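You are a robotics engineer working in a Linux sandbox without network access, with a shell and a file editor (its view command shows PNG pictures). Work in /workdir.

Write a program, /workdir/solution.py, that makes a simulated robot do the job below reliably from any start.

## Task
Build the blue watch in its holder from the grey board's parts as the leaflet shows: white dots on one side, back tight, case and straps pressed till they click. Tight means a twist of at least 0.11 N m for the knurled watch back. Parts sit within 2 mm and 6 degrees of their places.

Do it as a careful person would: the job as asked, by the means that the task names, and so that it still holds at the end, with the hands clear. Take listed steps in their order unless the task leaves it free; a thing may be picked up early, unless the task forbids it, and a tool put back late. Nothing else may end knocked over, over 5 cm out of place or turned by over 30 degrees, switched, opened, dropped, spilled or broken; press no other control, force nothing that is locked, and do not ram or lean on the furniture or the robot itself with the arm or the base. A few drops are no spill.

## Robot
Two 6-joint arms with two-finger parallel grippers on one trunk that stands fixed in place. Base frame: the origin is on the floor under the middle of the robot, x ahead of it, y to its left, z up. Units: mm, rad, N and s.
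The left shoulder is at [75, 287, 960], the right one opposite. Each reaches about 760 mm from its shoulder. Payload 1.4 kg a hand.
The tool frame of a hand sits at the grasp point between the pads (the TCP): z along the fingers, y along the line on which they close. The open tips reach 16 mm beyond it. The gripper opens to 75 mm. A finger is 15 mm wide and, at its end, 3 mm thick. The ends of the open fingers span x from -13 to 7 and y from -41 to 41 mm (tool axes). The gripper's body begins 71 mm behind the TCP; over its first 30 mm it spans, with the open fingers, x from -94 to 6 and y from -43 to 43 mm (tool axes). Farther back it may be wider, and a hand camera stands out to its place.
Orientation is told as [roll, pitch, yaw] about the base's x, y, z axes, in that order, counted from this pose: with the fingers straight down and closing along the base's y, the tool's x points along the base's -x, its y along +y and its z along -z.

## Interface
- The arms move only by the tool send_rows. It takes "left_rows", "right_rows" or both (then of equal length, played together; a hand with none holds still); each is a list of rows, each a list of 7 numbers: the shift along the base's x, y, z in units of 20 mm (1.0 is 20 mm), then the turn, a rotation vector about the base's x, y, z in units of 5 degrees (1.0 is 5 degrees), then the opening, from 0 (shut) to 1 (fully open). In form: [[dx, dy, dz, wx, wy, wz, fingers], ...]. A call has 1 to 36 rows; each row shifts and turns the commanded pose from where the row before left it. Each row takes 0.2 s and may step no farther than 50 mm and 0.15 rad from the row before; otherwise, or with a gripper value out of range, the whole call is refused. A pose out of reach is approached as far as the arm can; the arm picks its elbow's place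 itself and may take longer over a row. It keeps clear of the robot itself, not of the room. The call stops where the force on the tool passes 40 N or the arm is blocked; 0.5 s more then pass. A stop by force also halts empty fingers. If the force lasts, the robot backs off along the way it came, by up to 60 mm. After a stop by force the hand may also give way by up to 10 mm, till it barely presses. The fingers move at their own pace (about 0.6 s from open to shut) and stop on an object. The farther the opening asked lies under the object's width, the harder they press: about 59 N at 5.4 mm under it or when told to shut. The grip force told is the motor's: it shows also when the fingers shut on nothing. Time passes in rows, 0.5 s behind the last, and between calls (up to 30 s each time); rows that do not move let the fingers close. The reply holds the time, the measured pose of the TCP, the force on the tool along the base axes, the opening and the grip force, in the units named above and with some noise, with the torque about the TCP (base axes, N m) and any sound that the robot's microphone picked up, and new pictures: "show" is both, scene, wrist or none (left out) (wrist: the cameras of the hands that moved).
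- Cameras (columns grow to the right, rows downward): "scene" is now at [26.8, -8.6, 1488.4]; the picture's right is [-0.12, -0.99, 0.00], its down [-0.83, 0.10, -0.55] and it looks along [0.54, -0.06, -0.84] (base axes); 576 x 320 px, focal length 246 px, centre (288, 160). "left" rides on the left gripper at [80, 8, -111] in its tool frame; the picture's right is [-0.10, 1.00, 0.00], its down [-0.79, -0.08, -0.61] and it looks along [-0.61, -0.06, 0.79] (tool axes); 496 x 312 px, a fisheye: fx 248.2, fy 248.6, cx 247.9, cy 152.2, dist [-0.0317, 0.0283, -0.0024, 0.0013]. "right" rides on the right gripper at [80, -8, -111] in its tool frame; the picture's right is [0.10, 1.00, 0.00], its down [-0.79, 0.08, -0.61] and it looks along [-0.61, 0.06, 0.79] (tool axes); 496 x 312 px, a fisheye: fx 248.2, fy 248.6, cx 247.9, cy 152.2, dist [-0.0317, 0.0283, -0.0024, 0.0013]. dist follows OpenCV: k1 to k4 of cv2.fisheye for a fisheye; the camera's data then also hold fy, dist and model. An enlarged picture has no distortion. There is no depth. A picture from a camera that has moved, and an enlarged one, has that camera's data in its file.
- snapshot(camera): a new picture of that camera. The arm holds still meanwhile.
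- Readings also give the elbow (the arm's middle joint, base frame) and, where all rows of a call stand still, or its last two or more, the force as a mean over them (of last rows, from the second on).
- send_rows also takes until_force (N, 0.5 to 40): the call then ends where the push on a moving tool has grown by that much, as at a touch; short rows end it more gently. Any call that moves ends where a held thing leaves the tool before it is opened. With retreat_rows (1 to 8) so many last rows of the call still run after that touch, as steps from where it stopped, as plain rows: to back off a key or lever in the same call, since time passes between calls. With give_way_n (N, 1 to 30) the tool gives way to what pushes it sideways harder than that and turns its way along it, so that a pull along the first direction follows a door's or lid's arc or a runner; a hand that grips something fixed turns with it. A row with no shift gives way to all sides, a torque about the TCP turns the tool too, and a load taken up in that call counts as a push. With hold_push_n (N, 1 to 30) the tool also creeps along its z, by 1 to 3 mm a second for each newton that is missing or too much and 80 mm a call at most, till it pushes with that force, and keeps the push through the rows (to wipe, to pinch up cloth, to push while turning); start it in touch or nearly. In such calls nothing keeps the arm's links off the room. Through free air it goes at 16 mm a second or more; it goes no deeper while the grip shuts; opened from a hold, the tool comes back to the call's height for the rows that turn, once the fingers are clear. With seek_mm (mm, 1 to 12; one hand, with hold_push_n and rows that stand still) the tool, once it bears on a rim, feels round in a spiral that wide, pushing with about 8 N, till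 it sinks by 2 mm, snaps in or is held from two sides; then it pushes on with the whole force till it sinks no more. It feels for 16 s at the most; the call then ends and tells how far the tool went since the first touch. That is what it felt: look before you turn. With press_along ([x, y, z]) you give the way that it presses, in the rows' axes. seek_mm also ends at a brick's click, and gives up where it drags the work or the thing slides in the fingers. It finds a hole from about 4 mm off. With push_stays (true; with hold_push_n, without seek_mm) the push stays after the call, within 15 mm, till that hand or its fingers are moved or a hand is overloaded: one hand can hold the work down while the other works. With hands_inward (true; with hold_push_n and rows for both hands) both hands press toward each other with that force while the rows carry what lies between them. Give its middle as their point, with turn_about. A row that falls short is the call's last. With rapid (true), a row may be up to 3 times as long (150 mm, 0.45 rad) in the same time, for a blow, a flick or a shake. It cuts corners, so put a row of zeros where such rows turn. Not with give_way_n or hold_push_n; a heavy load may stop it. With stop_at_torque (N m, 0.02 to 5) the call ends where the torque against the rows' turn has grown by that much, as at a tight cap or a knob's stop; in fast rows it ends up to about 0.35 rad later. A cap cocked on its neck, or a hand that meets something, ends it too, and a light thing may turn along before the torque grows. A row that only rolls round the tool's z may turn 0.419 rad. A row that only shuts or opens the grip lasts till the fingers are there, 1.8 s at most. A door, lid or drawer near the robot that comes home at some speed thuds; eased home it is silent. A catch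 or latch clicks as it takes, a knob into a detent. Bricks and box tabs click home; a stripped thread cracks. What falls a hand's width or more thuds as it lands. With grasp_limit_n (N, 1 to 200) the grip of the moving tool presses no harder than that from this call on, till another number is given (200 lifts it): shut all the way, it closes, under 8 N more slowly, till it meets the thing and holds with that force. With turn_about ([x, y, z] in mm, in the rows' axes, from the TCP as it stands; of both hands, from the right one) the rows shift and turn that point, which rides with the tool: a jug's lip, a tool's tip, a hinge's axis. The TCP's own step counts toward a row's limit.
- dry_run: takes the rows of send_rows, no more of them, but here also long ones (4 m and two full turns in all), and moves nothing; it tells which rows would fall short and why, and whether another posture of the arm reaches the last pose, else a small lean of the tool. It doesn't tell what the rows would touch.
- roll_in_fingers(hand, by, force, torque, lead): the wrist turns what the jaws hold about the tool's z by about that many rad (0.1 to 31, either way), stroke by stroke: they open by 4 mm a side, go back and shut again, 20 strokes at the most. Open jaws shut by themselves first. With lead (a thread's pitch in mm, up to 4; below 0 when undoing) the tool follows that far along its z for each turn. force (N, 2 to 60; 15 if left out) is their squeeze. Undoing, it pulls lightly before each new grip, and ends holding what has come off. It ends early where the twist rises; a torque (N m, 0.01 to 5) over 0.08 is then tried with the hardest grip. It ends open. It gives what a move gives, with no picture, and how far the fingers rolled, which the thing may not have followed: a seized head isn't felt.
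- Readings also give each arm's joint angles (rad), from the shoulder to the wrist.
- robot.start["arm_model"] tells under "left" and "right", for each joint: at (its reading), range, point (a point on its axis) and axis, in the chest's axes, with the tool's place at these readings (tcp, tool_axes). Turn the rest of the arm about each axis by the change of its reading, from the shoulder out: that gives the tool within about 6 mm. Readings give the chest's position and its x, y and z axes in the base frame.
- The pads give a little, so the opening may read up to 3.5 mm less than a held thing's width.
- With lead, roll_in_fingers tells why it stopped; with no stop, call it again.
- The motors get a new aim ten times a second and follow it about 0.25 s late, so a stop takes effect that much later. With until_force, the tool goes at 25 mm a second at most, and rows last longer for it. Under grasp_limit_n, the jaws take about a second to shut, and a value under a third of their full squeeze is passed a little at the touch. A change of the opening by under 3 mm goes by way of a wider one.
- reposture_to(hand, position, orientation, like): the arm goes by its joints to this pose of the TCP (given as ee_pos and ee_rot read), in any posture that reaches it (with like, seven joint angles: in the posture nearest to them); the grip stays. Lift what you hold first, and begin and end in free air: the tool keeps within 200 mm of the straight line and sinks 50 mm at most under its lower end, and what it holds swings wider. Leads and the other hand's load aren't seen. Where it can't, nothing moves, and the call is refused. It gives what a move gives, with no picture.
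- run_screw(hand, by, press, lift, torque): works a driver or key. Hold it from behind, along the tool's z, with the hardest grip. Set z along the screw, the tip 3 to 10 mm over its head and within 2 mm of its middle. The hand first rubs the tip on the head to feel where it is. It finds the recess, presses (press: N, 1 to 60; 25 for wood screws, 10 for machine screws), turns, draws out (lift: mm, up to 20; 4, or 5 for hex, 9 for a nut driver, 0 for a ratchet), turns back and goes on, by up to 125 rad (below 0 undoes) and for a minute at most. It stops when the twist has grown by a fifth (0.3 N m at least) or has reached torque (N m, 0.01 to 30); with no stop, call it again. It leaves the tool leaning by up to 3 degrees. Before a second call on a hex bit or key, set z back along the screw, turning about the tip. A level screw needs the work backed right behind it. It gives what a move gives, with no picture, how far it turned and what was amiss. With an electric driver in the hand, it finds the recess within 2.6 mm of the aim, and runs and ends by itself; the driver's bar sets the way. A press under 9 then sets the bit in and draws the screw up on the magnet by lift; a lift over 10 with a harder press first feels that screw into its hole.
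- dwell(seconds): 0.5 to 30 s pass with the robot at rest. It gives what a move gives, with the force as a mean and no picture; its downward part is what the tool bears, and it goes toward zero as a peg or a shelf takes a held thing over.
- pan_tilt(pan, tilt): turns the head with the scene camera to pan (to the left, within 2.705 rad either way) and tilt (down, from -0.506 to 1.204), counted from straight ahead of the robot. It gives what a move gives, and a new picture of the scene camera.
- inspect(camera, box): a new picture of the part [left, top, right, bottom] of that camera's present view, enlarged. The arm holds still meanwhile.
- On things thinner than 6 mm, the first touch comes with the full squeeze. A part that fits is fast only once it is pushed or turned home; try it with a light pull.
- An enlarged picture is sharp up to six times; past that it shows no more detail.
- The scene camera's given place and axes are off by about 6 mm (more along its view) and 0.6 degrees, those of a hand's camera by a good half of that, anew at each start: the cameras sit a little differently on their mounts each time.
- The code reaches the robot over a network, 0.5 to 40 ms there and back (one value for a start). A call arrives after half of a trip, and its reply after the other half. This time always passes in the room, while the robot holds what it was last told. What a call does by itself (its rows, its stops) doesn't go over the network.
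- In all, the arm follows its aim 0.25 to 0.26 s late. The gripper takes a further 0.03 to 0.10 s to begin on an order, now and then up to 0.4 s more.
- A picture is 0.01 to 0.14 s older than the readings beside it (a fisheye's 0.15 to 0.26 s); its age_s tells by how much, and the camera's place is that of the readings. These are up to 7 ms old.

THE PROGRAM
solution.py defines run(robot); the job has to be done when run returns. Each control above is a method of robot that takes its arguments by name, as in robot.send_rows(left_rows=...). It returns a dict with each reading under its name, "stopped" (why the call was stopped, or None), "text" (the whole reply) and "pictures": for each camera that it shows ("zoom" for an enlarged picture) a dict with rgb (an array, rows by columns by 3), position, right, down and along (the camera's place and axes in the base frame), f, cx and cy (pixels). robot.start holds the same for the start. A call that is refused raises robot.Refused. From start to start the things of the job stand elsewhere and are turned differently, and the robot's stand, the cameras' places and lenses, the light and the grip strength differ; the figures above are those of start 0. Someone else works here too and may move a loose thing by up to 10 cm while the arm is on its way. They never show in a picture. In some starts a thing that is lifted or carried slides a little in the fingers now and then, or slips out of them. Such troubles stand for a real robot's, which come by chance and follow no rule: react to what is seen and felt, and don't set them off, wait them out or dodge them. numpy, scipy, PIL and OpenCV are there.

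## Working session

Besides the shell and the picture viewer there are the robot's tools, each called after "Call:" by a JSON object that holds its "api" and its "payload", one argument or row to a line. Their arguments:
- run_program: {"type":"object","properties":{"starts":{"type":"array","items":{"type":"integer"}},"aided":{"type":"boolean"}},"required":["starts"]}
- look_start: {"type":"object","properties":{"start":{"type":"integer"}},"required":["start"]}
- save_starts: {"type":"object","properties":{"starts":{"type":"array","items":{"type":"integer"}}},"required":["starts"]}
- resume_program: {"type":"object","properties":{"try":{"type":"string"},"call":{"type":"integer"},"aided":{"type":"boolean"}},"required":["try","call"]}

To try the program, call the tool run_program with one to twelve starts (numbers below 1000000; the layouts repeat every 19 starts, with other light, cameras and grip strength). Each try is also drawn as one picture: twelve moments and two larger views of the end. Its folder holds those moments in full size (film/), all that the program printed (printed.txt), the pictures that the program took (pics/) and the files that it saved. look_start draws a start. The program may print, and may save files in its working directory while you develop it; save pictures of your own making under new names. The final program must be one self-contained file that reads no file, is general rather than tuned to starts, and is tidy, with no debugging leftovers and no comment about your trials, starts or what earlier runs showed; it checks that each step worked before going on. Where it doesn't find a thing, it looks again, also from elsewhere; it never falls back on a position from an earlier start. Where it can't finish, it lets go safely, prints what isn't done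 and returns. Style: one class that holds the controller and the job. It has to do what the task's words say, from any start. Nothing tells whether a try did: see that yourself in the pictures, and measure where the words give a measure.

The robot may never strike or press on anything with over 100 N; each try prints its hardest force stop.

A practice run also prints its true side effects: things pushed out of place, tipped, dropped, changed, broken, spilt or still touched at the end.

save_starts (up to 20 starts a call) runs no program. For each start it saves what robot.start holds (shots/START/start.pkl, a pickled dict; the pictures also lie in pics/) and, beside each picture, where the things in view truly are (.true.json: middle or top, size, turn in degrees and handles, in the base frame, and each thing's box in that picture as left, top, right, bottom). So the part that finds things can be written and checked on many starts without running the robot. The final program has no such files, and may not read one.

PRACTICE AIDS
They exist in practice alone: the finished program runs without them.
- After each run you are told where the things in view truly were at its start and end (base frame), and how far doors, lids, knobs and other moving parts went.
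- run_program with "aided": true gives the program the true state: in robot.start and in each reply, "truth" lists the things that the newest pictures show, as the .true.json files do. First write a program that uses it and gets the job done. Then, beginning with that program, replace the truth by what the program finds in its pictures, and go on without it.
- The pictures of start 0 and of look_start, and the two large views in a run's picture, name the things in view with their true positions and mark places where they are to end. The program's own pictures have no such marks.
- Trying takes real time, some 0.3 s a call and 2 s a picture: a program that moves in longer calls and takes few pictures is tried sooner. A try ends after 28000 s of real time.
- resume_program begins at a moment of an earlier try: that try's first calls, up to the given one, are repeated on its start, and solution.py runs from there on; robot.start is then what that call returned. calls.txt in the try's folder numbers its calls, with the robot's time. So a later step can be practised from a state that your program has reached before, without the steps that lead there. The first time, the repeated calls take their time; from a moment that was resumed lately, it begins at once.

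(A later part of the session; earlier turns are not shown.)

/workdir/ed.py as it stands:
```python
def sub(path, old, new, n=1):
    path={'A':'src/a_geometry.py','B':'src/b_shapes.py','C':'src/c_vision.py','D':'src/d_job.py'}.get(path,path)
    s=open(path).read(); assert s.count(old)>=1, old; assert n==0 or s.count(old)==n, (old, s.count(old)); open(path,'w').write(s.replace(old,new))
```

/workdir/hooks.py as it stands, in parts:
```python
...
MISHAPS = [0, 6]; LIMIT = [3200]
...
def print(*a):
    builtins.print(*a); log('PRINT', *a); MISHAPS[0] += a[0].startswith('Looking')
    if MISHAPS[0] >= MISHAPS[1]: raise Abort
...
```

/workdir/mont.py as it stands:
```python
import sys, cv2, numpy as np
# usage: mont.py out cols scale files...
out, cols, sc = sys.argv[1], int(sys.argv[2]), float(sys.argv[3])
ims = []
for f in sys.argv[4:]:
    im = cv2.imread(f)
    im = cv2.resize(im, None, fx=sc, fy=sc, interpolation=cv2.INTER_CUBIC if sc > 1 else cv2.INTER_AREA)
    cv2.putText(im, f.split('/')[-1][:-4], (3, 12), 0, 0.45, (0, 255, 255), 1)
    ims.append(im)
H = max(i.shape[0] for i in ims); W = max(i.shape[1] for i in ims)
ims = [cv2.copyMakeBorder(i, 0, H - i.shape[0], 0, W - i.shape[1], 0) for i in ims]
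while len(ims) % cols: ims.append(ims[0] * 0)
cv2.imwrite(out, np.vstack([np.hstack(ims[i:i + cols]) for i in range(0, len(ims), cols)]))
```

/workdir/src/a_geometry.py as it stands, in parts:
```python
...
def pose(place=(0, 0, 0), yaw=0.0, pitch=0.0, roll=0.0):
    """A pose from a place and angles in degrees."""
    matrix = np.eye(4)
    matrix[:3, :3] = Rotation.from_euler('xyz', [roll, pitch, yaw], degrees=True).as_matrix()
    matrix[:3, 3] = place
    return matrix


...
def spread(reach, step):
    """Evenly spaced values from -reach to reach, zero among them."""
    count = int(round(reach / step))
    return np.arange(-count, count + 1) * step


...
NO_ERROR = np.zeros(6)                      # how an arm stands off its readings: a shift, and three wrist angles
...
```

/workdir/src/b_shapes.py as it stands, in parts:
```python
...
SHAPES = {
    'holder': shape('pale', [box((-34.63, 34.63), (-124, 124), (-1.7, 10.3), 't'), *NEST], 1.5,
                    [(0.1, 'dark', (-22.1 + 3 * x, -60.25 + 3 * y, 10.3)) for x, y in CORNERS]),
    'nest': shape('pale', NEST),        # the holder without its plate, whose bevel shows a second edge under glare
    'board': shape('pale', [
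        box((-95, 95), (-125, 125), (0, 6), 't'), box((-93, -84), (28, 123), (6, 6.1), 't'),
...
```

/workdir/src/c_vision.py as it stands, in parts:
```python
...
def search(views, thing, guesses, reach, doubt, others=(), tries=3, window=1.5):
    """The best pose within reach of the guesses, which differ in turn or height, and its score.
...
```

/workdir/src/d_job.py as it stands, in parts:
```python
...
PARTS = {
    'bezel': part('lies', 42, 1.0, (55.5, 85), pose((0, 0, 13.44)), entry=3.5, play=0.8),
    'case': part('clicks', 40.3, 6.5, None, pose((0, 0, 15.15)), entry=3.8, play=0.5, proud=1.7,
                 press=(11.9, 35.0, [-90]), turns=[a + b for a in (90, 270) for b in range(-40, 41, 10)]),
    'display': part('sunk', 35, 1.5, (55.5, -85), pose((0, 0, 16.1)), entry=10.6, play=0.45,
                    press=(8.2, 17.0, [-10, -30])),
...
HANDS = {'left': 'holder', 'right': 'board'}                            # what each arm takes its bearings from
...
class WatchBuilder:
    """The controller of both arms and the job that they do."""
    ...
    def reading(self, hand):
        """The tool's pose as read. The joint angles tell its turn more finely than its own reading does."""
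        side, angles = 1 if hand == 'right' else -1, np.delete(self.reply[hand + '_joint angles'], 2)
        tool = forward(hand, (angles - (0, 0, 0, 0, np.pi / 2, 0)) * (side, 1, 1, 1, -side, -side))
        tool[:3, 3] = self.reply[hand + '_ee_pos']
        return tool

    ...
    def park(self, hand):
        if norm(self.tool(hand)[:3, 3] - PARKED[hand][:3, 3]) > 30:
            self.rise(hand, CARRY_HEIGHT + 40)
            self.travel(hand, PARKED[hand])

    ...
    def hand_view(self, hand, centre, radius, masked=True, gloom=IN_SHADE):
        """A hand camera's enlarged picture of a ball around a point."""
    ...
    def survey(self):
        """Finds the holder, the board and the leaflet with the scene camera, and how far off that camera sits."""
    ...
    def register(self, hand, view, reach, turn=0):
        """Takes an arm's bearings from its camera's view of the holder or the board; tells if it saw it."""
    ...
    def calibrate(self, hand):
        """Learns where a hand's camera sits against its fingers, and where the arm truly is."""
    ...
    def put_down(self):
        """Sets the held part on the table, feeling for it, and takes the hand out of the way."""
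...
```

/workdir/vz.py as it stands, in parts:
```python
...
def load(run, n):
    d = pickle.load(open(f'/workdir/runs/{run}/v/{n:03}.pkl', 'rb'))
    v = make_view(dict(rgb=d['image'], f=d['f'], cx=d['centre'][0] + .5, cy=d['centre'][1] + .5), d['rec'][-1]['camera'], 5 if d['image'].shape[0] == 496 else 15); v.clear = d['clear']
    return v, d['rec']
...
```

```bash
cd /workdir && cat x0.py; cat mk.sh; cat hooks.py; cat t67.py
```

```text
#!/bin/bash
# ./mk.sh x.py : dev build ; ./mk.sh : final build
cd /workdir
if [ -n "$1" ]; then cat src/[a-z]_*.py hooks.py "$1" > solution.py; else cat src/[a-z]_*.py > solution.py; fi
python3 -m py_compile solution.py


# ============ dev hooks
import pickle, os, time, sys, traceback, builtins
np.set_printoptions(suppress=True, linewidth=200, precision=2)
LOG = open('dev.txt', 'w'); NPIC = [0]; TRUTH = {}; DEEP = False; T0 = time.time()
def log(*a): builtins.print(*a, file=LOG, flush=True)
MISHAPS = [0, 6]; LIMIT = [3200]
class Abort(Exception): pass
def print(*a):
    builtins.print(*a); log('PRINT', *a); MISHAPS[0] += a[0].startswith('Looking')
    if MISHAPS[0] >= MISHAPS[1]: raise Abort
def fmt(M): return f'{M[:3, 3].round(2)} rpy{Rotation.from_matrix(M[:3, :3]).as_euler("xyz", degrees=True).round(1)}'
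def draw(view, thing, where, others, col=(0, 255, 0)):
    if not hasattr(view, 'im'): view.im = np.clip(255 * (view.image / 255.)**.8, 0, 255).astype('u1'); NPIC[0] += 1; view.n = NPIC[0]; view.rec = []
    e = thing.edges[unhidden(view, thing, where, thing.edges[:, :3], others)]
    uv = project(view, apply(inv(view.camera) @ where, e[:, :3]))
    for u in uv[in_picture(view, uv)]: cv2.circle(view.im, tuple(np.round(u * 16).astype(int)), 6, col, -1, cv2.LINE_AA, 4)
    os.makedirs('v', exist_ok=True); cv2.imwrite(f'v/{view.n:03}.jpg', view.im[:, :, ::-1], [1, 92])
NAMES = {id(v): k for k, v in SHAPES.items()}
_search = search
def search(views, thing, guesses, reach, doubt, others=(), tries=3, window=1.5):
    t = time.time(); where, score = _search(views, thing, guesses, reach, doubt, others, tries, window); t = time.time() - t
    for view in views:
        draw(view, thing, where, others, (0, 255, 0) if NAMES.get(id(thing)) not in ('holder', 'board') else (255, 0, 255))
        view.rec.append(dict(name=NAMES.get(id(thing)), where=where, camera=view.camera.copy(), guesses=guesses, reach=reach, doubt=doubt, tries=tries, score=score, others=[(NAMES.get(id(o)), w) for o, w in others]))
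        pickle.dump(dict(image=view.image.astype('u1'), f=view.f, centre=view.centre, clear=view.clear, rec=view.rec), open(f'v/{view.n:03}.pkl', 'wb'))
    log(f'   {[v.n for v in views]} search {NAMES.get(id(thing))} n={len(guesses)} r={reach} score {score:.2f} {fmt(where)} moved {(where - guesses[len(guesses) // 2])[:3, 3].round(2)} {t:.1f}s')
    return where, score
_finger_shift = finger_shift
def finger_shift(*a): r = _finger_shift(*a); log('   fingers', r[0], round(r[1], 2)); return r
class Spy:
    def __init__(s, robot): s.r = robot; s.start = robot.start; s.Refused = robot.Refused; s.n = 0
    def __getattr__(s, k):
        def f(**kw):
            o = getattr(s.r, k)(**kw); s.n += 1
            if (o.get('t') or 0) > LIMIT[0]: raise Abort
            for t in o.get('truth') or []:
                if isinstance(t, dict): TRUTH[t['name']] = (s.n, t.get('centre'), t.get('yaw'), t.get('tilt'))
            snd = {a: b for a, b in o.items() if not a.startswith(('left_', 'right_', 'chest', 'head pan', 'left joints', 'right joints')) and a not in ('stopped', 'text', 't', 'pictures', 'truth')}
            if k in ('inspect', 'snapshot') and 'heard' not in o: return o
            snd = {a[:40]: str(b)[:90] for a, b in snd.items()}
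            if kw.get('grasp_limit_n') == 12: log('  PINCH w', o['left_width'], o['left_grasp_force'], o['left_wrist_force'])
            if 'stop_at_torque' in kw: log('  twist', o['left_ft_torque'], o['left_width'], o['left_grasp_force'])
            if o.get('stopped') or snd or k not in ('send_rows', 'inspect', 'pan_tilt'): log(f'  call {s.n} {k} t={o.get("t")}', 'stopped:', str(o.get('stopped'))[:120], snd, o.get('left_wrist_force'))
            return o
        return f
TN = {'holder': 'watch holder', 'board': 'watch kit board', 'bezel': 'orange bezel', 'case': 'blue watch case', 'display': 'round display board', 'ring': 'yellow retaining ring', 'back': 'knurled watch back', 'buckle strap': 'buckle strap', 'holed strap': 'holed strap'}
def traced(name):
    f = getattr(WatchBuilder, name)
    def g(self, *a, **k):
        n0 = self.robot.n
        if name not in ('settle', 'see_watch', 'let_go', 'plan'): log(f'{name}', *[x if isinstance(x, str) else round(x, 1) for x in a if isinstance(x, (str, int, float))], f'@call {n0} t={self.reply["t"]} real {time.time() - T0:.0f}')
        if name == 'let_go': hand = a[0]; t0 = self.tool(hand); log('  release', fmt(t0 @ self.held.pose) if self.held else self.reply[hand + '_width'], 'F', self.push(hand))
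        r = f(self, *a, **k)
        if name == 'let_go': log('  moved in release', (difference(self.tool(hand), t0) * [1, 1, 1, 57, 57, 57]).round(1))
        if name == 'see_watch': log('  seen', rel(self, a[0]) if self.held else '', 'case', fmt(self.case_shift))
        if name == 'settle' and a[2] < 1.6 and self.robot.n > n0: at = pose(a[5] if len(a) > 5 else (0, 0, 16)); log(f'  settle {r} in {self.robot.n - n0}: miss {difference(a[1] @ at, self.tool(a[0]) @ at) * [1, 1, 1, 57, 57, 57]} F {self.push(a[0])}')
        if name == 'take' and not self.held: log('  FLIPPED', a[1])
        if name == 'take' and self.held: log('  held', fmt(self.held.pose), 'w', self.reply[self.held.hand + '_width'], self.reply[self.held.hand + '_grasp_force'], 'tool', fmt(self.tool(self.held.hand) @ DOWN), 'true', TRUTH.get(TN[a[1]]))
        if name == 'calibrate': log('  errors', self.errors[a[0]] * [1, 1, 1, 57.3, 57.3, 57.3], 'mount', self.mounts[a[0]][:3, 3])
        if name == 'stroke': log('  turned', round(r), {k: TRUTH.get(TN[k], [0])[1:] for k in ('holder', 'case', 'display', 'back')})
        if name in ('screw', 'withdraw', 'mount'): log('  TRUTH', {k: TRUTH.get(TN[k]) for k in ['holder', *self.built]})
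        if name == 'survey': log('  scene error', round(self.scene_error, 1), fmt(self.places['holder']), fmt(self.places['board']))
        if name == 'put_down': log('  bearings', self.errors['right'][:3])
        if name == 'plan': log('  plan', a[0], round(r[1], 1))
        if name == 'examine': log('  RESULT', self.in_seat(a[0], r, False, 0), (difference(r, self.seat(a[0])) * [1, 1, 1, 57, 57, 57]).round(1), 'true', TRUTH.get(TN[a[0]]))
        if name == 'pinch': log('  pinched', self.reply['left_wrist_force'], 'tip', fmt(inv(self.seat('display')) @ self.tool('left') @ pose((6.3, 0, 16)) @ DOWN))
        if name in ('press', 'nudge'):
            if DEEP: self.send('left', [np.zeros(6)] * 2); self.see_watch(a[0], 8)
            log('  clicked', self.clicked, 'F', self.reply['left_wrist_force'], 'tip', fmt(inv(self.seat(a[0])) @ self.tool('left') @ pose((.6, 0, 16)) @ DOWN))
        return r
    setattr(WatchBuilder, name, g)
for n in 'survey spot calibrate take put_down drop_in examine nudge pinch see_watch settle let_go press screw stroke withdraw plan mount'.split(): traced(n)
def rel(b, name):
    d = difference(b.tool('left') @ b.held.pose, b.seat(name)); return d * [1, 1, 1, 57.3, 57.3, 57.3]
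def shot(b, tag, cam='left', centre=None, radius=45):
    c = b.places['holder'][:3, 3] + (0, 0, 20) if centre is None else centre
    v = b.scene_view(c, 96) if cam == 'scene' else b.hand_view(cam, c, radius)
    NPIC[0] += 1; os.makedirs('v', exist_ok=True); v.n = NPIC[0]; v.im = np.clip(255 * (v.image / 255.)**.7, 0, 255).astype('u1'); v.rec = [dict(name='holder', where=b.places['holder'], camera=v.camera.copy())]
    cv2.imwrite(f'v/{v.n:03}.jpg', v.im[:, :, ::-1], [1, 92]); pickle.dump(dict(image=v.image.astype('u1'), f=v.f, centre=v.centre, clear=v.clear, rec=v.rec), open(f'v/{v.n:03}.pkl', 'wb')); log(f'   [{v.n}] shot {tag}')
    return v
def views(b, tag, far=False):
    c = b.places['holder'][:3, 3] + (0, 0, 22); b.openings['left'] = 75.
    for yaw, lean, back, up in ((-90, 0, 0, 40), (-90, -30, 25, 50), (-10, -20, 15, 45), (60, -20, 15, 45), (60, 10, 0, 40)):
        b.travel('left', pose(c - back * pose(yaw=yaw)[:3, 0] + (0, 0, up), yaw, lean) @ DOWN); b.send('left', [np.zeros(6)] * 2)
        v = shot(b, tag, radius=105 if far else 55); b.register('left', 'holder', v, 12, 2.5)
_follow = WatchBuilder.follow; JL = open('joints.txt', 'w')
def follow(self, hand, path, *a, **k):
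    q = self.joints(hand); r0 = np.delete(self.reply[hand + '_joint angles'], 2); _follow(self, hand, path, *a, **k); r1 = np.delete(self.reply[hand + '_joint angles'], 2)
    builtins.print(self.robot.n, hand[0], *(f'{x * 1000:.1f}' for x in np.r_[path[-1] - q, (r1 - r0) * ([-1, 1, 1, 1, 1, 1] if hand == 'left' else [1, 1, 1, 1, -1, -1])]), *self.reply[hand + '_wrist_force'], *self.reply[hand + '_ee_pos'], file=JL, flush=True)
WatchBuilder.follow = follow
def run(robot):
    try: WatchBuilder(Spy(robot)).build()
    except Abort: builtins.print('dev abort'); log('ABORT')
from vz import *
import sys
run='051_start126'
v0,r0=load(run,4); base=inv(r0[0]['camera'])@r0[0]['where']
for n in (112,138,144,150,156):
    v,rec=load(run,n); r=rec[0]; v.camera=r['camera']
    others=[(SHAPES[k],w) for k,w in r['others']]
    w0=v.camera@base
    w,s=search([v],SHAPES['holder'],[w0],10,(40,)*3+(6,)*3,others,1)
    print(n,'logged',round(r['score'],2),'from base',round(s,2),w[:3,3].round(1),Rotation.from_matrix(w[:3,:3]).as_euler('xyz',degrees=True).round(1))
    for tries in (8,):
        w,s=search([v],SHAPES['holder'],r['guesses'],40,r['doubt'],others,tries); print('   tries',tries,round(s,2))
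    known=r['guesses'][len(r['guesses'])//2]
    g=[w0@inv(known)@x for x in r['guesses']]
    w,s=search([v],SHAPES['holder'],g,40,r['doubt'],others,4); print('   centred',round(s,2),w[:3,3].round(1),Rotation.from_matrix(w[:3,:3]).as_euler('xyz',degrees=True).round(1))
```

```bash
cd /workdir && cp -r src tmp/src_ctx15 && cat > e1.py <<'EOF'
from ed import sub
sub('D', """        self.mounts = {hand: inv(self.reading(hand))""", """        self.first_errors = dict(self.errors)                       # the same, as found over the empty holder
        self.mounts = {hand: inv(self.reading(hand))""")
sub('D', '''        """Learns where a hand's camera sits against its fingers, and where the arm truly is."""
        self.errors[hand], self.openings[hand] = NO_ERROR, 45.0
''', '''        """Learns where a hand's camera sits against its fingers, and where the arm truly is.

        With a watch in it, the holder tells the camera's lean badly; the lean found before then counts.
        """
        filled = HANDS[hand] == 'holder' and len(self.todo) < len(PARTS)
        self.errors[hand], self.openings[hand] = self.first_errors[hand] if filled else NO_ERROR, 45.0
''')
sub('D', """        for turn in (5, 9):
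            if self.register(hand, self.hand_view(hand, self.places[HANDS[hand]][:3, 3], 190), 40, turn):
                return self.park(hand)
""", """        for turn in (0, 5) if filled else (5, 9):
            if self.register(hand, self.hand_view(hand, self.places[HANDS[hand]][:3, 3], 190), 40, turn):
                if not filled:
                    self.first_errors[hand] = self.errors[hand]
                return self.park(hand)
""")
EOF
python3 e1.py && sed -n '/def calibrate/,/def table_views/p' src/d_job.py && python3 t40.py; awk 'length>120' src/*.py
cat > t68.py <<'EOF'
from vz import *
run='051_start126'
v0,r0=load(run,4); base=inv(r0[0]['camera'])@r0[0]['where']
print('first', Rotation.from_matrix(r0[0]['where'][:3,:3]).as_euler('xyz',degrees=True).round(1), r0[0]['where'][:3,3].round(1))
for n in (112,138,144,150,156):
    v,rec=load(run,n); r=rec[0]; v.camera=r['camera']
    others=[(SHAPES[k],w) for k,w in r['others']]
    w0=v.camera@base
    g=[w0@pose((0,0,z)) for z in spread(10,5)]
    w,s=search([v],SHAPES['holder'],g,40,(40,)*3+(1,)*3,others,2); print(n,'narrow',round(s,2),w[:3,3].round(1),Rotation.from_matrix(w[:3,:3]).as_euler('xyz',degrees=True).round(1), 'guess', w0[:3,3].round(1),Rotation.from_matrix(w0[:3,:3]).as_euler('xyz',degrees=True).round(1))
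EOF
python3 t68.py
```

```text
    def calibrate(self, hand):
        """Learns where a hand's camera sits against its fingers, and where the arm truly is.

        With a watch in it, the holder tells the camera's lean badly; the lean found before then counts.
        """
        filled = HANDS[hand] == 'holder' and len(self.todo) < len(PARTS)
        self.errors[hand], self.openings[hand] = self.first_errors[hand] if filled else NO_ERROR, 45.0
        self.overlook(hand)
        for aside in (30, -60, 30):
            tool = self.tool(hand)
            view = self.hand_view(hand, apply(tool, np.array([[0, 0, 2]]))[0], 42, masked=False)
            shift, score = finger_shift(view, tool, self.reply[hand + '_width'])
            if score > 0.55:
                self.mounts[hand] = pose(shift) @ self.mounts[hand]
                break
            self.travel(hand, pose((0, aside, 0)) @ tool)
        else:
            raise RuntimeError(f'the {hand} fingers are not to be seen')
        for turn in (0, 5) if filled else (5, 9):
            if self.register(hand, self.hand_view(hand, self.places[HANDS[hand]][:3, 3], 190), 40, turn):
                if not filled:
                    self.first_errors[hand] = self.errors[hand]
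                return self.park(hand)
        raise RuntimeError(f'the {hand} camera does not find the {HANDS[hand]}')

    def table_views(self):
unused {'build', '__init__'}
undefined x top
undefined y top
undefined back top
undefined thickness top
undefined z top
undefined a top
undefined b top
first [-0.7  3.8  5. ] [451.4  11.8 779.8]
112 narrow 1.91 [450.8  12.9 780.7] [-0.7  4.2  5. ] guess [451.8  12.6 780.8] [-0.1  3.6  5.2]
138 narrow 1.7 [452.8  -1.8 765.6] [-2.9  3.5  4.8] guess [448.   11.7 778.8] [-0.5  4.2  4.6]
144 narrow 1.69 [452.8  -0.4 766.9] [-2.7  3.3  4.9] guess [447.2  13.8 781.6] [0.1 4.1 4.9]
150 narrow 1.73 [453.1   0.1 767. ] [-2.7  2.5  4.8] guess [447.9  13.  781.5] [-0.1  3.4  4.6]
156 narrow 1.68 [452.1  -1.2 765.8] [-2.9  3.6  4.8] guess [447.8  12.  779.7] [-0.1  4.3  4.6]
```

```bash
cd /workdir && cat src/c_vision.py; sed -n 1,116p src/a_geometry.py
```

```text
# ------------------------------------------------------------------------------------ vision

IN_THE_OPEN, IN_SHADE = 15, 5       # the gloom of pictures from afar, and of those under a hand


def ramp(value, low, high):
    return np.clip((value - low) / (high - low), 0, 1)


def camera_pose(picture):
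    matrix = np.eye(4)
    matrix[:3, :3] = Rotation.from_matrix(np.c_[picture['right'], picture['down'], picture['along']]).as_matrix()
    matrix[:3, 3] = picture['position']
    return matrix


def make_view(picture, camera, gloom):
    """An enlarged picture with the pose of its camera. Gloom is the brightness under which colours fade."""
    image = picture['rgb'].astype(np.float32)
    return SimpleNamespace(image=image, smooth=cv2.GaussianBlur(image, (0, 0), 0.7), camera=camera, f=picture['f'],
                           centre=np.array([picture['cx'], picture['cy']]) - 0.5,
                           clear=np.ones(image.shape[:2], np.uint8), gloom=gloom, maps={})


def project(view, points):
    """The pixels of points that are given in the camera's frame."""
    return view.centre + view.f * points[..., :2] / np.maximum(points[..., 2:], 1)


def pixels_per_mm(view, where):
    return view.f / norm(where[:3, 3] - view.camera[:3, 3])


def at_height(view, where, height):
    """The level pose at a height that a camera sees in the same place as a given one."""
    ray = where[:3, 3] - view.camera[:3, 3]
    return pose(ray * (height - where[2, 3]) / ray[2]) @ levelled(where)


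def colour_map(image, colour, gloom):
    """How well each pixel shows a colour, from 0 to 1."""
    r, g, b = cv2.split(image)
    top, bottom = np.maximum(np.maximum(r, g), b), np.minimum(np.minimum(r, g), b)
    if colour == 'blue':
        return ramp((b - r) / (b + r + gloom), 0.15, 0.35)
    if colour == 'orange':
        lit = ramp((r - g) / (r + g + 15), 0.18, 0.26) * ramp(r - g, 40, 70)
        return np.maximum(lit, ramp((r - g) / (r + g + gloom), 0.3, 0.38))
    if colour == 'yellow':
        depth, hue = (g - b) / (g + b + gloom), g / (r + 1)
        faint = ramp(depth, 0.1, 0.22) * ramp(hue, 0.68, 0.76) * ramp(g, 40, 80)
        return np.maximum(faint, ramp(depth, 0.42, 0.55) * ramp(hue, 0.5, 0.6))
    if colour == 'amber':
        return ramp((r - b) / (r + b + gloom), 0.2, 0.4) * ramp(g / (r + 1), 0.5, 0.6)
    if colour == 'pale':
        return ramp(bottom / (top + 1), 0.45, 0.6) * ramp(top / gloom, 3.3, 5.3)
    if colour == 'black':
        return 1 - ramp(top, 40, 70)
    return ramp(1 - top / (cv2.dilate(top, np.ones((7, 7))) + 1), 0.05, 0.3)


def feature_map(view, kind, blur):
    """A colour map, or for 'edges' each pixel's edge direction as a vector of twice its angle."""
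    blur = max(0.7, round(blur * 2) / 2)
    if (kind, blur) not in view.maps:
        if kind == 'edges':
            image = cv2.GaussianBlur(view.image, (0, 0), blur) * (blur / 8)
            gx, gy = cv2.Sobel(image, -1, 1, 0), cv2.Sobel(image, -1, 0, 1)
            xx, xy, yy = (gx * gx).sum(2), (gx * gy).sum(2), (gy * gy).sum(2)
            found = np.dstack([xx - yy, 2 * xy]) * (view.clear / (xx + yy + 0.6 * view.gloom))[..., None]
        else:
            found = cv2.GaussianBlur(colour_map(view.smooth, kind, view.gloom) * view.clear, (0, 0), blur)
        view.maps[kind, blur] = found
    return view.maps[kind, blur]


def unhidden(view, thing, where, points, others):
    """Which of a thing's points neither it nor the other things hide."""
    seen = ~shadowed(thing.solids, (inv(where) @ view.camera)[:3, 3], points, -0.08)
    for other, place in others:
        seen &= ~shadowed(other.solids, (inv(place) @ view.camera)[:3, 3], apply(inv(place) @ where, points), 0.3)
    return seen


def in_picture(view, pixels):
    height, width = view.clear.shape
    column, row = np.round(pixels).astype(int).T
    inside = (column > 4) & (column < width - 5) & (row > 4) & (row < height - 5)
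    return inside & (view.clear[np.clip(row, 0, height - 1), np.clip(column, 0, width - 1)] > 0)


def edge_pixels(view, to_camera, edges):
    """The pixels of edge points and the edges' normals there."""
    pixels = project(view, apply(to_camera, edges[:, :3]))
    way = project(view, apply(to_camera, edges[:, :3] + 0.1 * edges[:, 3:])) - pixels
    return pixels, way[:, ::-1] * (-1, 1) / (norm(way, axis=1, keepdims=True) + 1e-9)


def scan(view, thing, where, shifts, grain, others=()):
    """Scores a thing at a pose under many shifts: up to 1 for its edges and 1 for its colours.

    Under small shifts only the points in the picture count, otherwise all that face the camera.
    """
    to_camera = inv(view.camera) @ where
    moves = (shifts @ view.camera[:3, :3]).T.astype(np.float32)
    blur = 0.4 * grain * pixels_per_mm(view, where)

    def counted(points):
        seen = unhidden(view, thing, where, points, others)
        return seen & in_picture(view, project(view, apply(to_camera, points))) if shifts.max() < 16 else seen

    def sample(kind, points):
        x, y, z = apply(to_camera, points).T.astype(np.float32)[:, :, None] + moves[:, None]
        z = np.float32(view.f) / np.maximum(z, 1)
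        column, row = view.centre.astype(np.float32)
        return cv2.remap(feature_map(view, kind, blur), x * z + column, y * z + row, cv2.INTER_LINEAR)

    scores = np.zeros(len(shifts))
    edges = thing.edges[counted(thing.edges[:, :3])]
    edges = edges if len(shifts) == 1 else thinned(edges, 200 if len(shifts) < 3000 else 100)
    if len(edges) > 15:
        x, y = edge_pixels(view, to_camera, edges)[1].T.astype(np.float32)
        found = sample('edges', edges[:, :3])
        scores += ((x * x - y * y) @ found[..., 0] + 2 * x * y @ found[..., 1]) / len(edges)
    for weight, colour, points in thing.paints:
        points = points[counted(points)]
        if weight and len(points):
            scores += weight * sample(colour, points).mean(0)
    return scores


def nearest_edges(view, pixels, normals, window):
    """How far along each normal the likeliest edge lies, and a weight for its strength."""
    steps = np.arange(-window - 2.0, window + 3)
    profile = 0
    for aside in (-1.5, 0, 1.5):
        at = (pixels + aside * normals[:, ::-1] * (1, -1))[:, None] + steps[:, None] * normals[:, None]
        profile += cv2.remap(view.smooth, np.float32(at), None, cv2.INTER_LINEAR, borderMode=cv2.BORDER_REPLICATE)
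    slope = norm(profile[:, 2:] - profile[:, :-2], axis=2) / 3
    before, peak, after, steps = slope[:, :-2], slope[:, 1:-1], slope[:, 2:], steps[2:-2]
    weight = ((peak >= before) & (peak > after) & (peak > 4)) * peak / (peak + 15)
    best = np.arange(len(pixels)), (weight * np.exp(-0.5 * (steps / (0.8 * window)) ** 2)).argmax(1)
    fraction = 0.5 * (before - after)[best] / np.minimum((before - 2 * peak + after)[best], -1e-6)
    return steps[best[1]] + np.clip(fraction, -0.5, 0.5), weight[best]


def edge_misses(view, where, edges, window):
    """A row for each edge point in the picture: how its pixel moves with the pose, its miss, strength and scale."""
    to_camera, window = inv(view.camera) @ where, max(2, int(window * pixels_per_mm(view, where)))
    pixels, normals = edge_pixels(view, to_camera, edges)
    seen = in_picture(view, pixels)
    if seen.sum() < 15:
        return np.zeros((0, 9))
    points, pixels, normals = edges[seen, :3], pixels[seen], normals[seen]
    slopes = np.stack([((project(view, apply(to_camera, points + step)) - pixels) * normals).sum(1) * 100
                       for step in np.eye(3) / 100], 1)
    miss, strength = nearest_edges(view, pixels, normals, window)
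    return np.c_[slopes, np.cross(points, slopes), miss, strength, np.full(len(miss), max(0.35 * window, 0.7))]


def fit(views, thing, where, doubt, others, windows):
    """Moves a pose onto the pictures' edges. Doubt is how far it may be off: 3 lengths, 3 angles in degrees."""
    prior = np.diag(1 / (np.array(doubt) * ([1] * 3 + [np.pi / 180] * 3)) ** 2)
    total = np.zeros(6)
    for window in windows:
        visible = [thing.edges[unhidden(view, thing, where, thing.edges[:, :3], others)] for view in views]
        for _ in range(2):
            rows = np.vstack([edge_misses(view, where, edges, window) for view, edges in zip(views, visible)])
            slopes, (miss, strength, scale), change = rows[:, :6], rows[:, 6:].T, np.zeros(6)
            for _ in range(6):
                weights = 0.5 * strength / (1 + ((miss - slopes @ change) / scale) ** 2) ** 2
                change = np.linalg.solve(slopes.T * weights @ slopes + prior, slopes.T * weights @ miss - prior @ total)
            where, total = where @ from_twist(change), total + change
    return where


def agreement(views, thing, where, others=()):
    return np.mean([scan(view, thing, where, np.zeros((1, 3)), 0.5, others)[0] for view in views])


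def better(*findings):
    return max(findings, key=lambda finding: finding[1])


def facing(views, thing, where, others):
    """A thing's pose, turned end for end if its marks clearly show it so."""
    turned = where @ pose(yaw=180)
    return turned if agreement(views, thing, turned, others) > agreement(views, thing, where, others) + 0.12 else where


def search(views, thing, guesses, reach, doubt, others=(), tries=3, window=1.5):
    """The best pose within reach of the guesses, which differ in turn or height, and its score.

    Window is how far from its place in a guess an edge is looked for.
    """
    reach, half_pixel = np.broadcast_to(reach, 2), 0.5 / pixels_per_mm(views[0], guesses[0])
    grain = max(np.sqrt(reach.prod()) / 80, min(reach.min() / 20, thing.size / 25), half_pixel, 0.4)
    shifts = lattice(spread(reach[0], grain), spread(reach[1], grain), [0])
    if reach.min() > 40:
        nearby = SimpleNamespace(solids=[], edges=thing.edges[:0],
                                 paints=[(1, thing.paints[0][1], lattice(spread(18, 6), spread(18, 6), [4]))])
        shifts = shifts[scan(views[0], nearby, guesses[0], shifts, grain) > 0.03]
        if len(shifts) < 2:
            return guesses[0], 0.0
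    scores = np.array([sum(scan(view, thing, guess, shifts, grain, others) for view in views) for guess in guesses])
    best = guesses[0], 0.0
    for _ in range(tries):
        index, shift = np.unravel_index(scores.argmax(), scores.shape)
        where = pose(shifts[shift]) @ guesses[index]
        alike = [norm((guess - where)[:3, :3]) < 0.8 and abs((guess - where)[2, 3]) < 1.9 for guess in guesses]
        scores[np.ix_(alike, norm(shifts - shifts[shift], axis=1) < thing.size / 8)] = -np.inf
        where = fit(views, thing, where, doubt, others, [w for w in (2.5 * grain, 1.5 * grain, grain) if w > 1.5])
        where = fit(views, thing, where, doubt, others, [w for w in (1.5, 1.0, 0.6, 0.4, 0.3) if w <= window])
        best = better(best, (where, agreement(views, thing, where, others)))
    return best


def joined(view, things):
    """The edges that some things show in a picture, as one thing in the frame of the first."""
    rows = []
    for thing, where in things:
        others = [other for other in things if other[0] is not thing]
        edges, frame = thing.edges[unhidden(view, thing, where, thing.edges[:, :3], others)], inv(things[0][1]) @ where
        rows.append(np.c_[apply(frame, edges[:, :3]), edges[:, 3:] @ frame[:3, :3].T])
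    return SimpleNamespace(solids=[], edges=np.vstack(rows), paints=[], size=things[0][0].size)


def finger_shift(view, tool, width):
    """By how much, in tool axes, the camera sits off its assumed place, and the share of outline found."""
    edges = np.vstack([along_lines(list(zip(line, line[1:])), 1.0) for line in on_fingers(FINGER_OUTLINE, width)])
    fingers = SimpleNamespace(solids=[], edges=edges, paints=[])
    shifts = lattice(*[spread(10.5, 0.75)] * 3) @ tool[:3, :3].T
    where = pose(shifts[scan(view, fingers, tool, shifts, 1.0).argmax()]) @ tool
    where = fit([view], fingers, where, (3, 3, 3, 0.01, 0.01, 0.01), (), (1.0, 0.6, 0.4, 0.4))
    return (inv(where) @ tool)[:3, 3], agreement([view], fingers, where)


def mask(view, where, points):
    """Leaves out of a picture what some points of a thing enclose."""
    pixels = project(view, apply(inv(view.camera) @ where, points.reshape(-1, 3)))
    cv2.fillConvexPoly(view.clear, cv2.convexHull(np.clip(np.round(pixels), -9999, 9999).astype(np.int32)), 0)


def mask_fingers(view, tool, width):
    for sections in on_fingers(FINGER_SECTIONS, width):
        mask(view, tool, sections[:2])
        mask(view, tool, sections[1:])
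    view.clear = cv2.erode(view.clear, np.ones((7, 7), np.uint8))

"""Builds the blue watch in its holder.

The scene camera finds the things roughly. The right hand brings each part to a spot that both
arms reach, and the left hand puts it into the holder. All fine work is steered by fitting the
known outlines of holder, parts and fingers to enlarged pictures of the hand cameras.
Lengths are in mm. Poses are 4 x 4 matrices; a thing's frame sits in the middle of its underside.
"""
from types import SimpleNamespace

import cv2
import numpy as np
from numpy.linalg import inv, norm
from scipy.optimize import least_squares
from scipy.spatial.transform import Rotation


# ---------------------------------------------------------------------------------- geometry

def pose(place=(0, 0, 0), yaw=0.0, pitch=0.0, roll=0.0):
    """A pose from a place and angles in degrees."""
    matrix = np.eye(4)
    matrix[:3, :3] = Rotation.from_euler('xyz', [roll, pitch, yaw], degrees=True).as_matrix()
    matrix[:3, 3] = place
    return matrix


def from_twist(twist):
    matrix = np.eye(4)
    matrix[:3, :3] = Rotation.from_rotvec(twist[3:]).as_matrix()
    matrix[:3, 3] = twist[:3]
    return matrix


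def difference(goal, start):
    """The shift and the rotation vector, in base axes, that lead from one pose to another."""
    turn = Rotation.from_matrix(goal[:3, :3] @ start[:3, :3].T).as_rotvec()
    return np.r_[goal[:3, 3] - start[:3, 3], turn]


def apply(matrix, points):
    return points @ np.swapaxes(matrix[..., :3, :3], -1, -2) + matrix[..., None, :3, 3]


def raised(matrix, height):
    return pose((0, 0, height)) @ matrix


def yaw_of(matrix):
    return np.degrees(np.arctan2(matrix[1, 0], matrix[0, 0]))


def tilt_of(matrix):
    return np.degrees(np.arccos(np.clip(matrix[2, 2], -1, 1)))


def levelled(matrix):
    return pose(matrix[:3, 3], yaw_of(matrix))


def flattened(matrix):
    return pose((*matrix[:2, 3], 0), yaw_of(matrix))


def lattice(*axes):
    return np.stack(np.meshgrid(*axes, indexing='ij'), -1).reshape(-1, len(axes)).astype(float)


def spread(reach, step):
    """Evenly spaced values from -reach to reach, zero among them."""
    count = int(round(reach / step))
    return np.arange(-count, count + 1) * step


# -------------------------------------------------------------------------------- kinematics

DOWN = pose(pitch=180)                      # the tool with its fingers straight down
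ARM_BASE = {'left': np.array([60.0, 300, 960]), 'right': np.array([60.0, -300, 960])}
SHOULDER, UPPER_ARM, FOREARM, ELBOW_BEND, WRIST = 20.0, 264.0, 252.2, 0.241, 74.0
WRIST_TO_TCP = np.array([44.0, 0, 166.4])
WRIST_LIMITS = np.array([1.536, 1.536, 2.059])

NO_ERROR = np.zeros(6)                      # how an arm stands off its readings: a shift, and three wrist angles


def forward(hand, q, error=NO_ERROR):
    """The tool's pose for the joints (azimuth, shoulder, elbow, wrist pitch, roll and yaw)."""
    q = q + np.r_[0, 0, 0, error[3:]]
    pitch, forearm = q[1] + q[2] + q[3] - np.pi, q[1] + q[2] - ELBOW_BEND
    out = SHOULDER + UPPER_ARM * np.sin(q[1]) + FOREARM * np.sin(forearm) - WRIST * np.sin(pitch)
    up = UPPER_ARM * np.cos(q[1]) + FOREARM * np.cos(forearm) - WRIST * np.cos(pitch)
    wrist = from_twist(np.r_[out, 0, up, Rotation.from_euler('YXZ', [pitch, q[4], q[5]]).as_rotvec()])
    return pose(ARM_BASE[hand] + error[:3], np.degrees(q[0])) @ wrist @ DOWN @ pose(WRIST_TO_TCP)


def inverse(hand, tools, error=NO_ERROR, reserve=0.0):
    """The joints for one or many tool poses, and by how much the arm could stretch farther.

    The joints leave the arm at least a reserve to stretch, even if they then fall short.
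    """
    axes = tools[..., :3, :3]
    x, y, z = np.moveaxis(tools[..., :3, 3] - axes @ WRIST_TO_TCP - ARM_BASE[hand] - error[:3], -1, 0)
    azimuth = np.arctan2(y, x)
    cos, sin = np.cos(azimuth)[..., None], np.sin(azimuth)[..., None]
    axes = axes @ DOWN[:3, :3]
    ahead, across = cos * axes[..., 0, :] + sin * axes[..., 1, :], cos * axes[..., 1, :] - sin * axes[..., 0, :]
    pitch = np.arctan2(ahead[..., 2], axes[..., 2, 2])
    roll, yaw = -np.arcsin(across[..., 2]), np.arctan2(across[..., 0], across[..., 1])
    out, up = np.hypot(x, y) - SHOULDER + WRIST * np.sin(pitch), z + WRIST * np.cos(pitch)
    spare = UPPER_ARM + FOREARM - np.hypot(out, up)
    span = UPPER_ARM + FOREARM - np.maximum(spare, reserve)
    bend = np.arccos(np.clip((span ** 2 - UPPER_ARM ** 2 - FOREARM ** 2) / (2 * UPPER_ARM * FOREARM), -1, 1))
    shoulder = np.arctan2(out, up) - np.arctan2(FOREARM * np.sin(bend), UPPER_ARM + FOREARM * np.cos(bend))
    elbow = bend + ELBOW_BEND
    q = np.stack([azimuth, shoulder, elbow, pitch + np.pi - shoulder - elbow, roll, yaw], -1)
    return q - np.r_[0, 0, 0, error[3:]], spare
```

```bash
cd /workdir && grep -n "PRINT\|errors\|fingers\|scene error\|^calibrate\|search holder n=[0-9][0-9][0-9]" runs/051_start126/dev.txt | cut -c1-220; python3 mont.py tmp/m.jpg 3 0.6 runs/051_start126/v/{004,112,138}.jpg; ls runs/051_start126
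```

```text
9:  scene error 8.5 [476.27   8.82 781.7 ] rpy[0.  0.  0.2] [ 524.78 -271.15  780.  ] rpy[0.  0.  2.1]
10:calibrate left @call 6 t=13.7 real 48
11:   fingers [-2.56 -0.34  4.85] 0.81
12:   [4] search holder n=135 r=40 score 2.17 [451.45  11.84 779.81] rpy[-0.7  3.8  5. ] moved [-24.82   3.02  -1.89] 11.3s
13:  errors [ 7.46 -5.1   1.03 -1.93  0.98 -5.47] mount [  78.6     7.36 -103.54]
14:calibrate right @call 11 t=41.2 real 82
15:   fingers [ 5.21  2.29 -0.18] 0.88
17:  errors [38.93 -3.28 -2.04  5.59  0.86  3.31] mount [  85.65   -6.56 -110.94]
507:PRINT Looking again, since the left hand missed the holed strap.
516:  scene error 8.5 [476.26   8.81 781.7 ] rpy[0.  0.  0.2] [ 524.8  -271.16  780.  ] rpy[0.  0.  2.1]
517:calibrate left @call 991 t=1521.3 real 1852
518:   fingers [ 0.64  0.09 -1.01] 0.85
519:   [112] search holder n=135 r=40 score 1.80 [449.29  21.34 791.18] rpy[2.7 7.5 5.3] moved [-26.97  12.53   9.48] 6.4s
520:  errors [-13.57   4.82 -17.2   -6.87   0.08  -5.37] mount [  79.24    7.45 -104.55]
521:calibrate right @call 998 t=1553.2 real 1880
522:   fingers [ 0.09  0.04 -0.18] 0.88
524:  errors [38.88 -3.33 -2.1   5.5   0.82  3.35] mount [  85.74   -6.52 -111.12]
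610:PRINT Looking again, since the holder is not where it was.
619:  scene error 8.3 [476.19   8.84 781.7 ] rpy[0.  0.  0.1] [ 524.82 -271.2   780.  ] rpy[0.  0.  2.1]
620:calibrate left @call 1216 t=1880.7 real 2241
621:   fingers [-0.52 -0.04  0.82] 0.85
622:   [138] search holder n=135 r=40 score 1.71 [449.45  22.5  792.98] rpy[3.6 8.7 5.4] moved [-26.74  13.66  11.28] 7.0s
623:  errors [-20.25   8.97 -21.56  -8.28  -0.12  -5.47] mount [  78.72    7.41 -103.73]
624:calibrate right @call 1223 t=1916.3 real 2274
625:   fingers [-0.06  0.    0.07] 0.87
627:  errors [39.52 -3.03 -2.21  5.69  0.77  3.29] mount [  85.68   -6.52 -111.05]
631:PRINT Looking again, since the holder is not where it was.
644:  scene error 8.3 [476.21   8.84 781.7 ] rpy[0.  0.  0.1] [ 524.82 -271.22  780.  ] rpy[0.  0.  2.1]
645:calibrate left @call 1247 t=1957.3 real 2341
646:   fingers [ 0.29  0.03 -0.47] 0.83
647:   [144] search holder n=135 r=40 score 1.71 [453.35   6.06 772.7 ] rpy[-3.2 -3.3  5.1] moved [-22.86  -2.78  -9.  ] 4.9s
648:  errors [ 51.26 -17.12  13.19   5.41  -0.55  -5.  ] mount [  79.01    7.44 -104.2 ]
649:calibrate right @call 1253 t=1986.5 real 2382
650:   fingers [-0.02 -0.    0.03] 0.88
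652:  errors [38.83 -3.16 -2.34  5.52  0.84  3.33] mount [  85.66   -6.52 -111.02]
656:PRINT Looking again, since the holder is not where it was.
665:  scene error 8.3 [476.21   8.83 781.7 ] rpy[0.  0.  0.1] [ 524.82 -271.23  780.  ] rpy[0.  0.  2.1]
666:calibrate left @call 1274 t=2027.0 real 2469
667:   fingers [-0.3  -0.05  0.49] 0.83
668:   [150] search holder n=135 r=40 score 1.72 [453.63   5.14 771.32] rpy[-3.3 -3.1  5. ] moved [-22.58  -3.68 -10.38] 5.9s
669:  errors [ 49.48 -16.53  14.96   5.22  -0.36  -4.94] mount [  78.71    7.39 -103.71]
670:calibrate right @call 1279 t=2059.3 real 2511
671:   fingers [ 0.01 -0.   -0.01] 0.88
673:  errors [38.54 -3.08 -2.02  5.49  0.87  3.43] mount [  85.66   -6.52 -111.03]
677:PRINT Looking again, since the holder is not where it was.
686:  scene error 8.3 [476.21   8.84 781.7 ] rpy[0.  0.  0.1] [ 524.82 -271.22  780.  ] rpy[0.  0.  2.1]
687:calibrate left @call 1300 t=2100.8 real 2607
688:   fingers [-0.15  0.01  0.23] 0.85
689:   [156] search holder n=135 r=40 score 1.70 [449.03  22.26 792.82] rpy[3.6 8.6 5.4] moved [-27.18  13.42  11.12] 5.2s
690:  errors [-19.36   9.3  -21.06  -8.19  -0.16  -5.43] mount [  78.56    7.4  -103.48]
691:calibrate right @call 1307 t=2131.6 real 2650
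692:   fingers [ 0.01  0.   -0.  ] 0.87
694:  errors [39.02 -2.52 -2.14  5.55  0.89  3.48] mount [  85.67   -6.52 -111.03]
698:PRINT Looking again, since the holder is not where it was.
calls.txt
dev.txt
film
film.png
joints.txt
pics
printed.txt
solution.py
v
```

View /workdir/tmp/m.jpg

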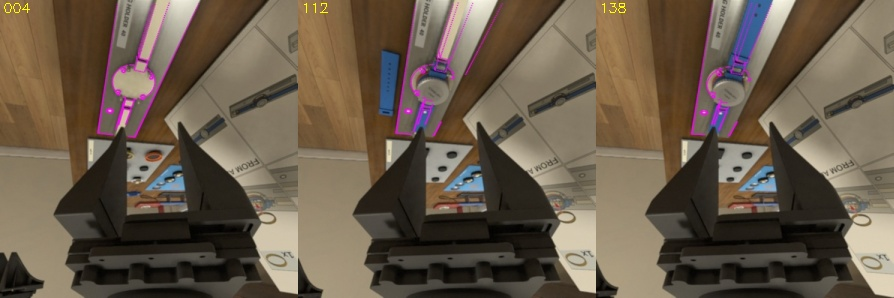

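```bash
cd /workdir && cp tmp/src_ctx15/*.py src/ && cat > e1.py <<'EOF'
from ed import sub
sub('D', """        self.mounts = {hand: inv(self.reading(hand))""", """        self.calibrated = dict(self.errors)                         # the same, as found from high over its plate
        self.mounts = {hand: inv(self.reading(hand))""")
sub('D', '''        """Frees the hands, and finds the things and the arms' true poses anew."""
        self.survey()
        if self.held:
            self.put_down()
        for hand in HANDS:
            self.calibrate(hand)
''', '''        """Frees the hands, and finds the things and the arms' true poses anew.

        Only an empty holder shows enough of itself for that; later the left arm goes by what it found then.
        """
        self.survey()
        if self.held:
            self.put_down()
        for hand in HANDS if len(self.todo) == len(PARTS) else ['right']:
            self.calibrate(hand)
            self.calibrated[hand] = self.errors[hand]
        self.errors = dict(self.calibrated)
''')
EOF
python3 e1.py && python3 t40.py | grep -v " top"; awk 'length>120' src/*.py
cat > x70.py <<'EOF'
# forced mishaps: exercise take_stock with a filled holder
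MISHAPS[1] = 9; LIMIT[0] = 3600
FORCED = set()
_mount, _drop = WatchBuilder.mount, WatchBuilder.drop_in
def mount(self, name):
    if name in ('display', 'holed strap') and name not in FORCED:
        FORCED.add(name); raise RuntimeError('forced before ' + name)
    return _mount(self, name)
WatchBuilder.mount = mount
_examine = WatchBuilder.examine
def examine(self, name):
    if name == 'buckle strap' and 'ex' not in FORCED:
        FORCED.add('ex'); raise RuntimeError('forced before examine ' + name)
    return _examine(self, name)
WatchBuilder.examine = examine
EOF
./mk.sh x70.py
```

```text
unused {'build', '__init__'}
```

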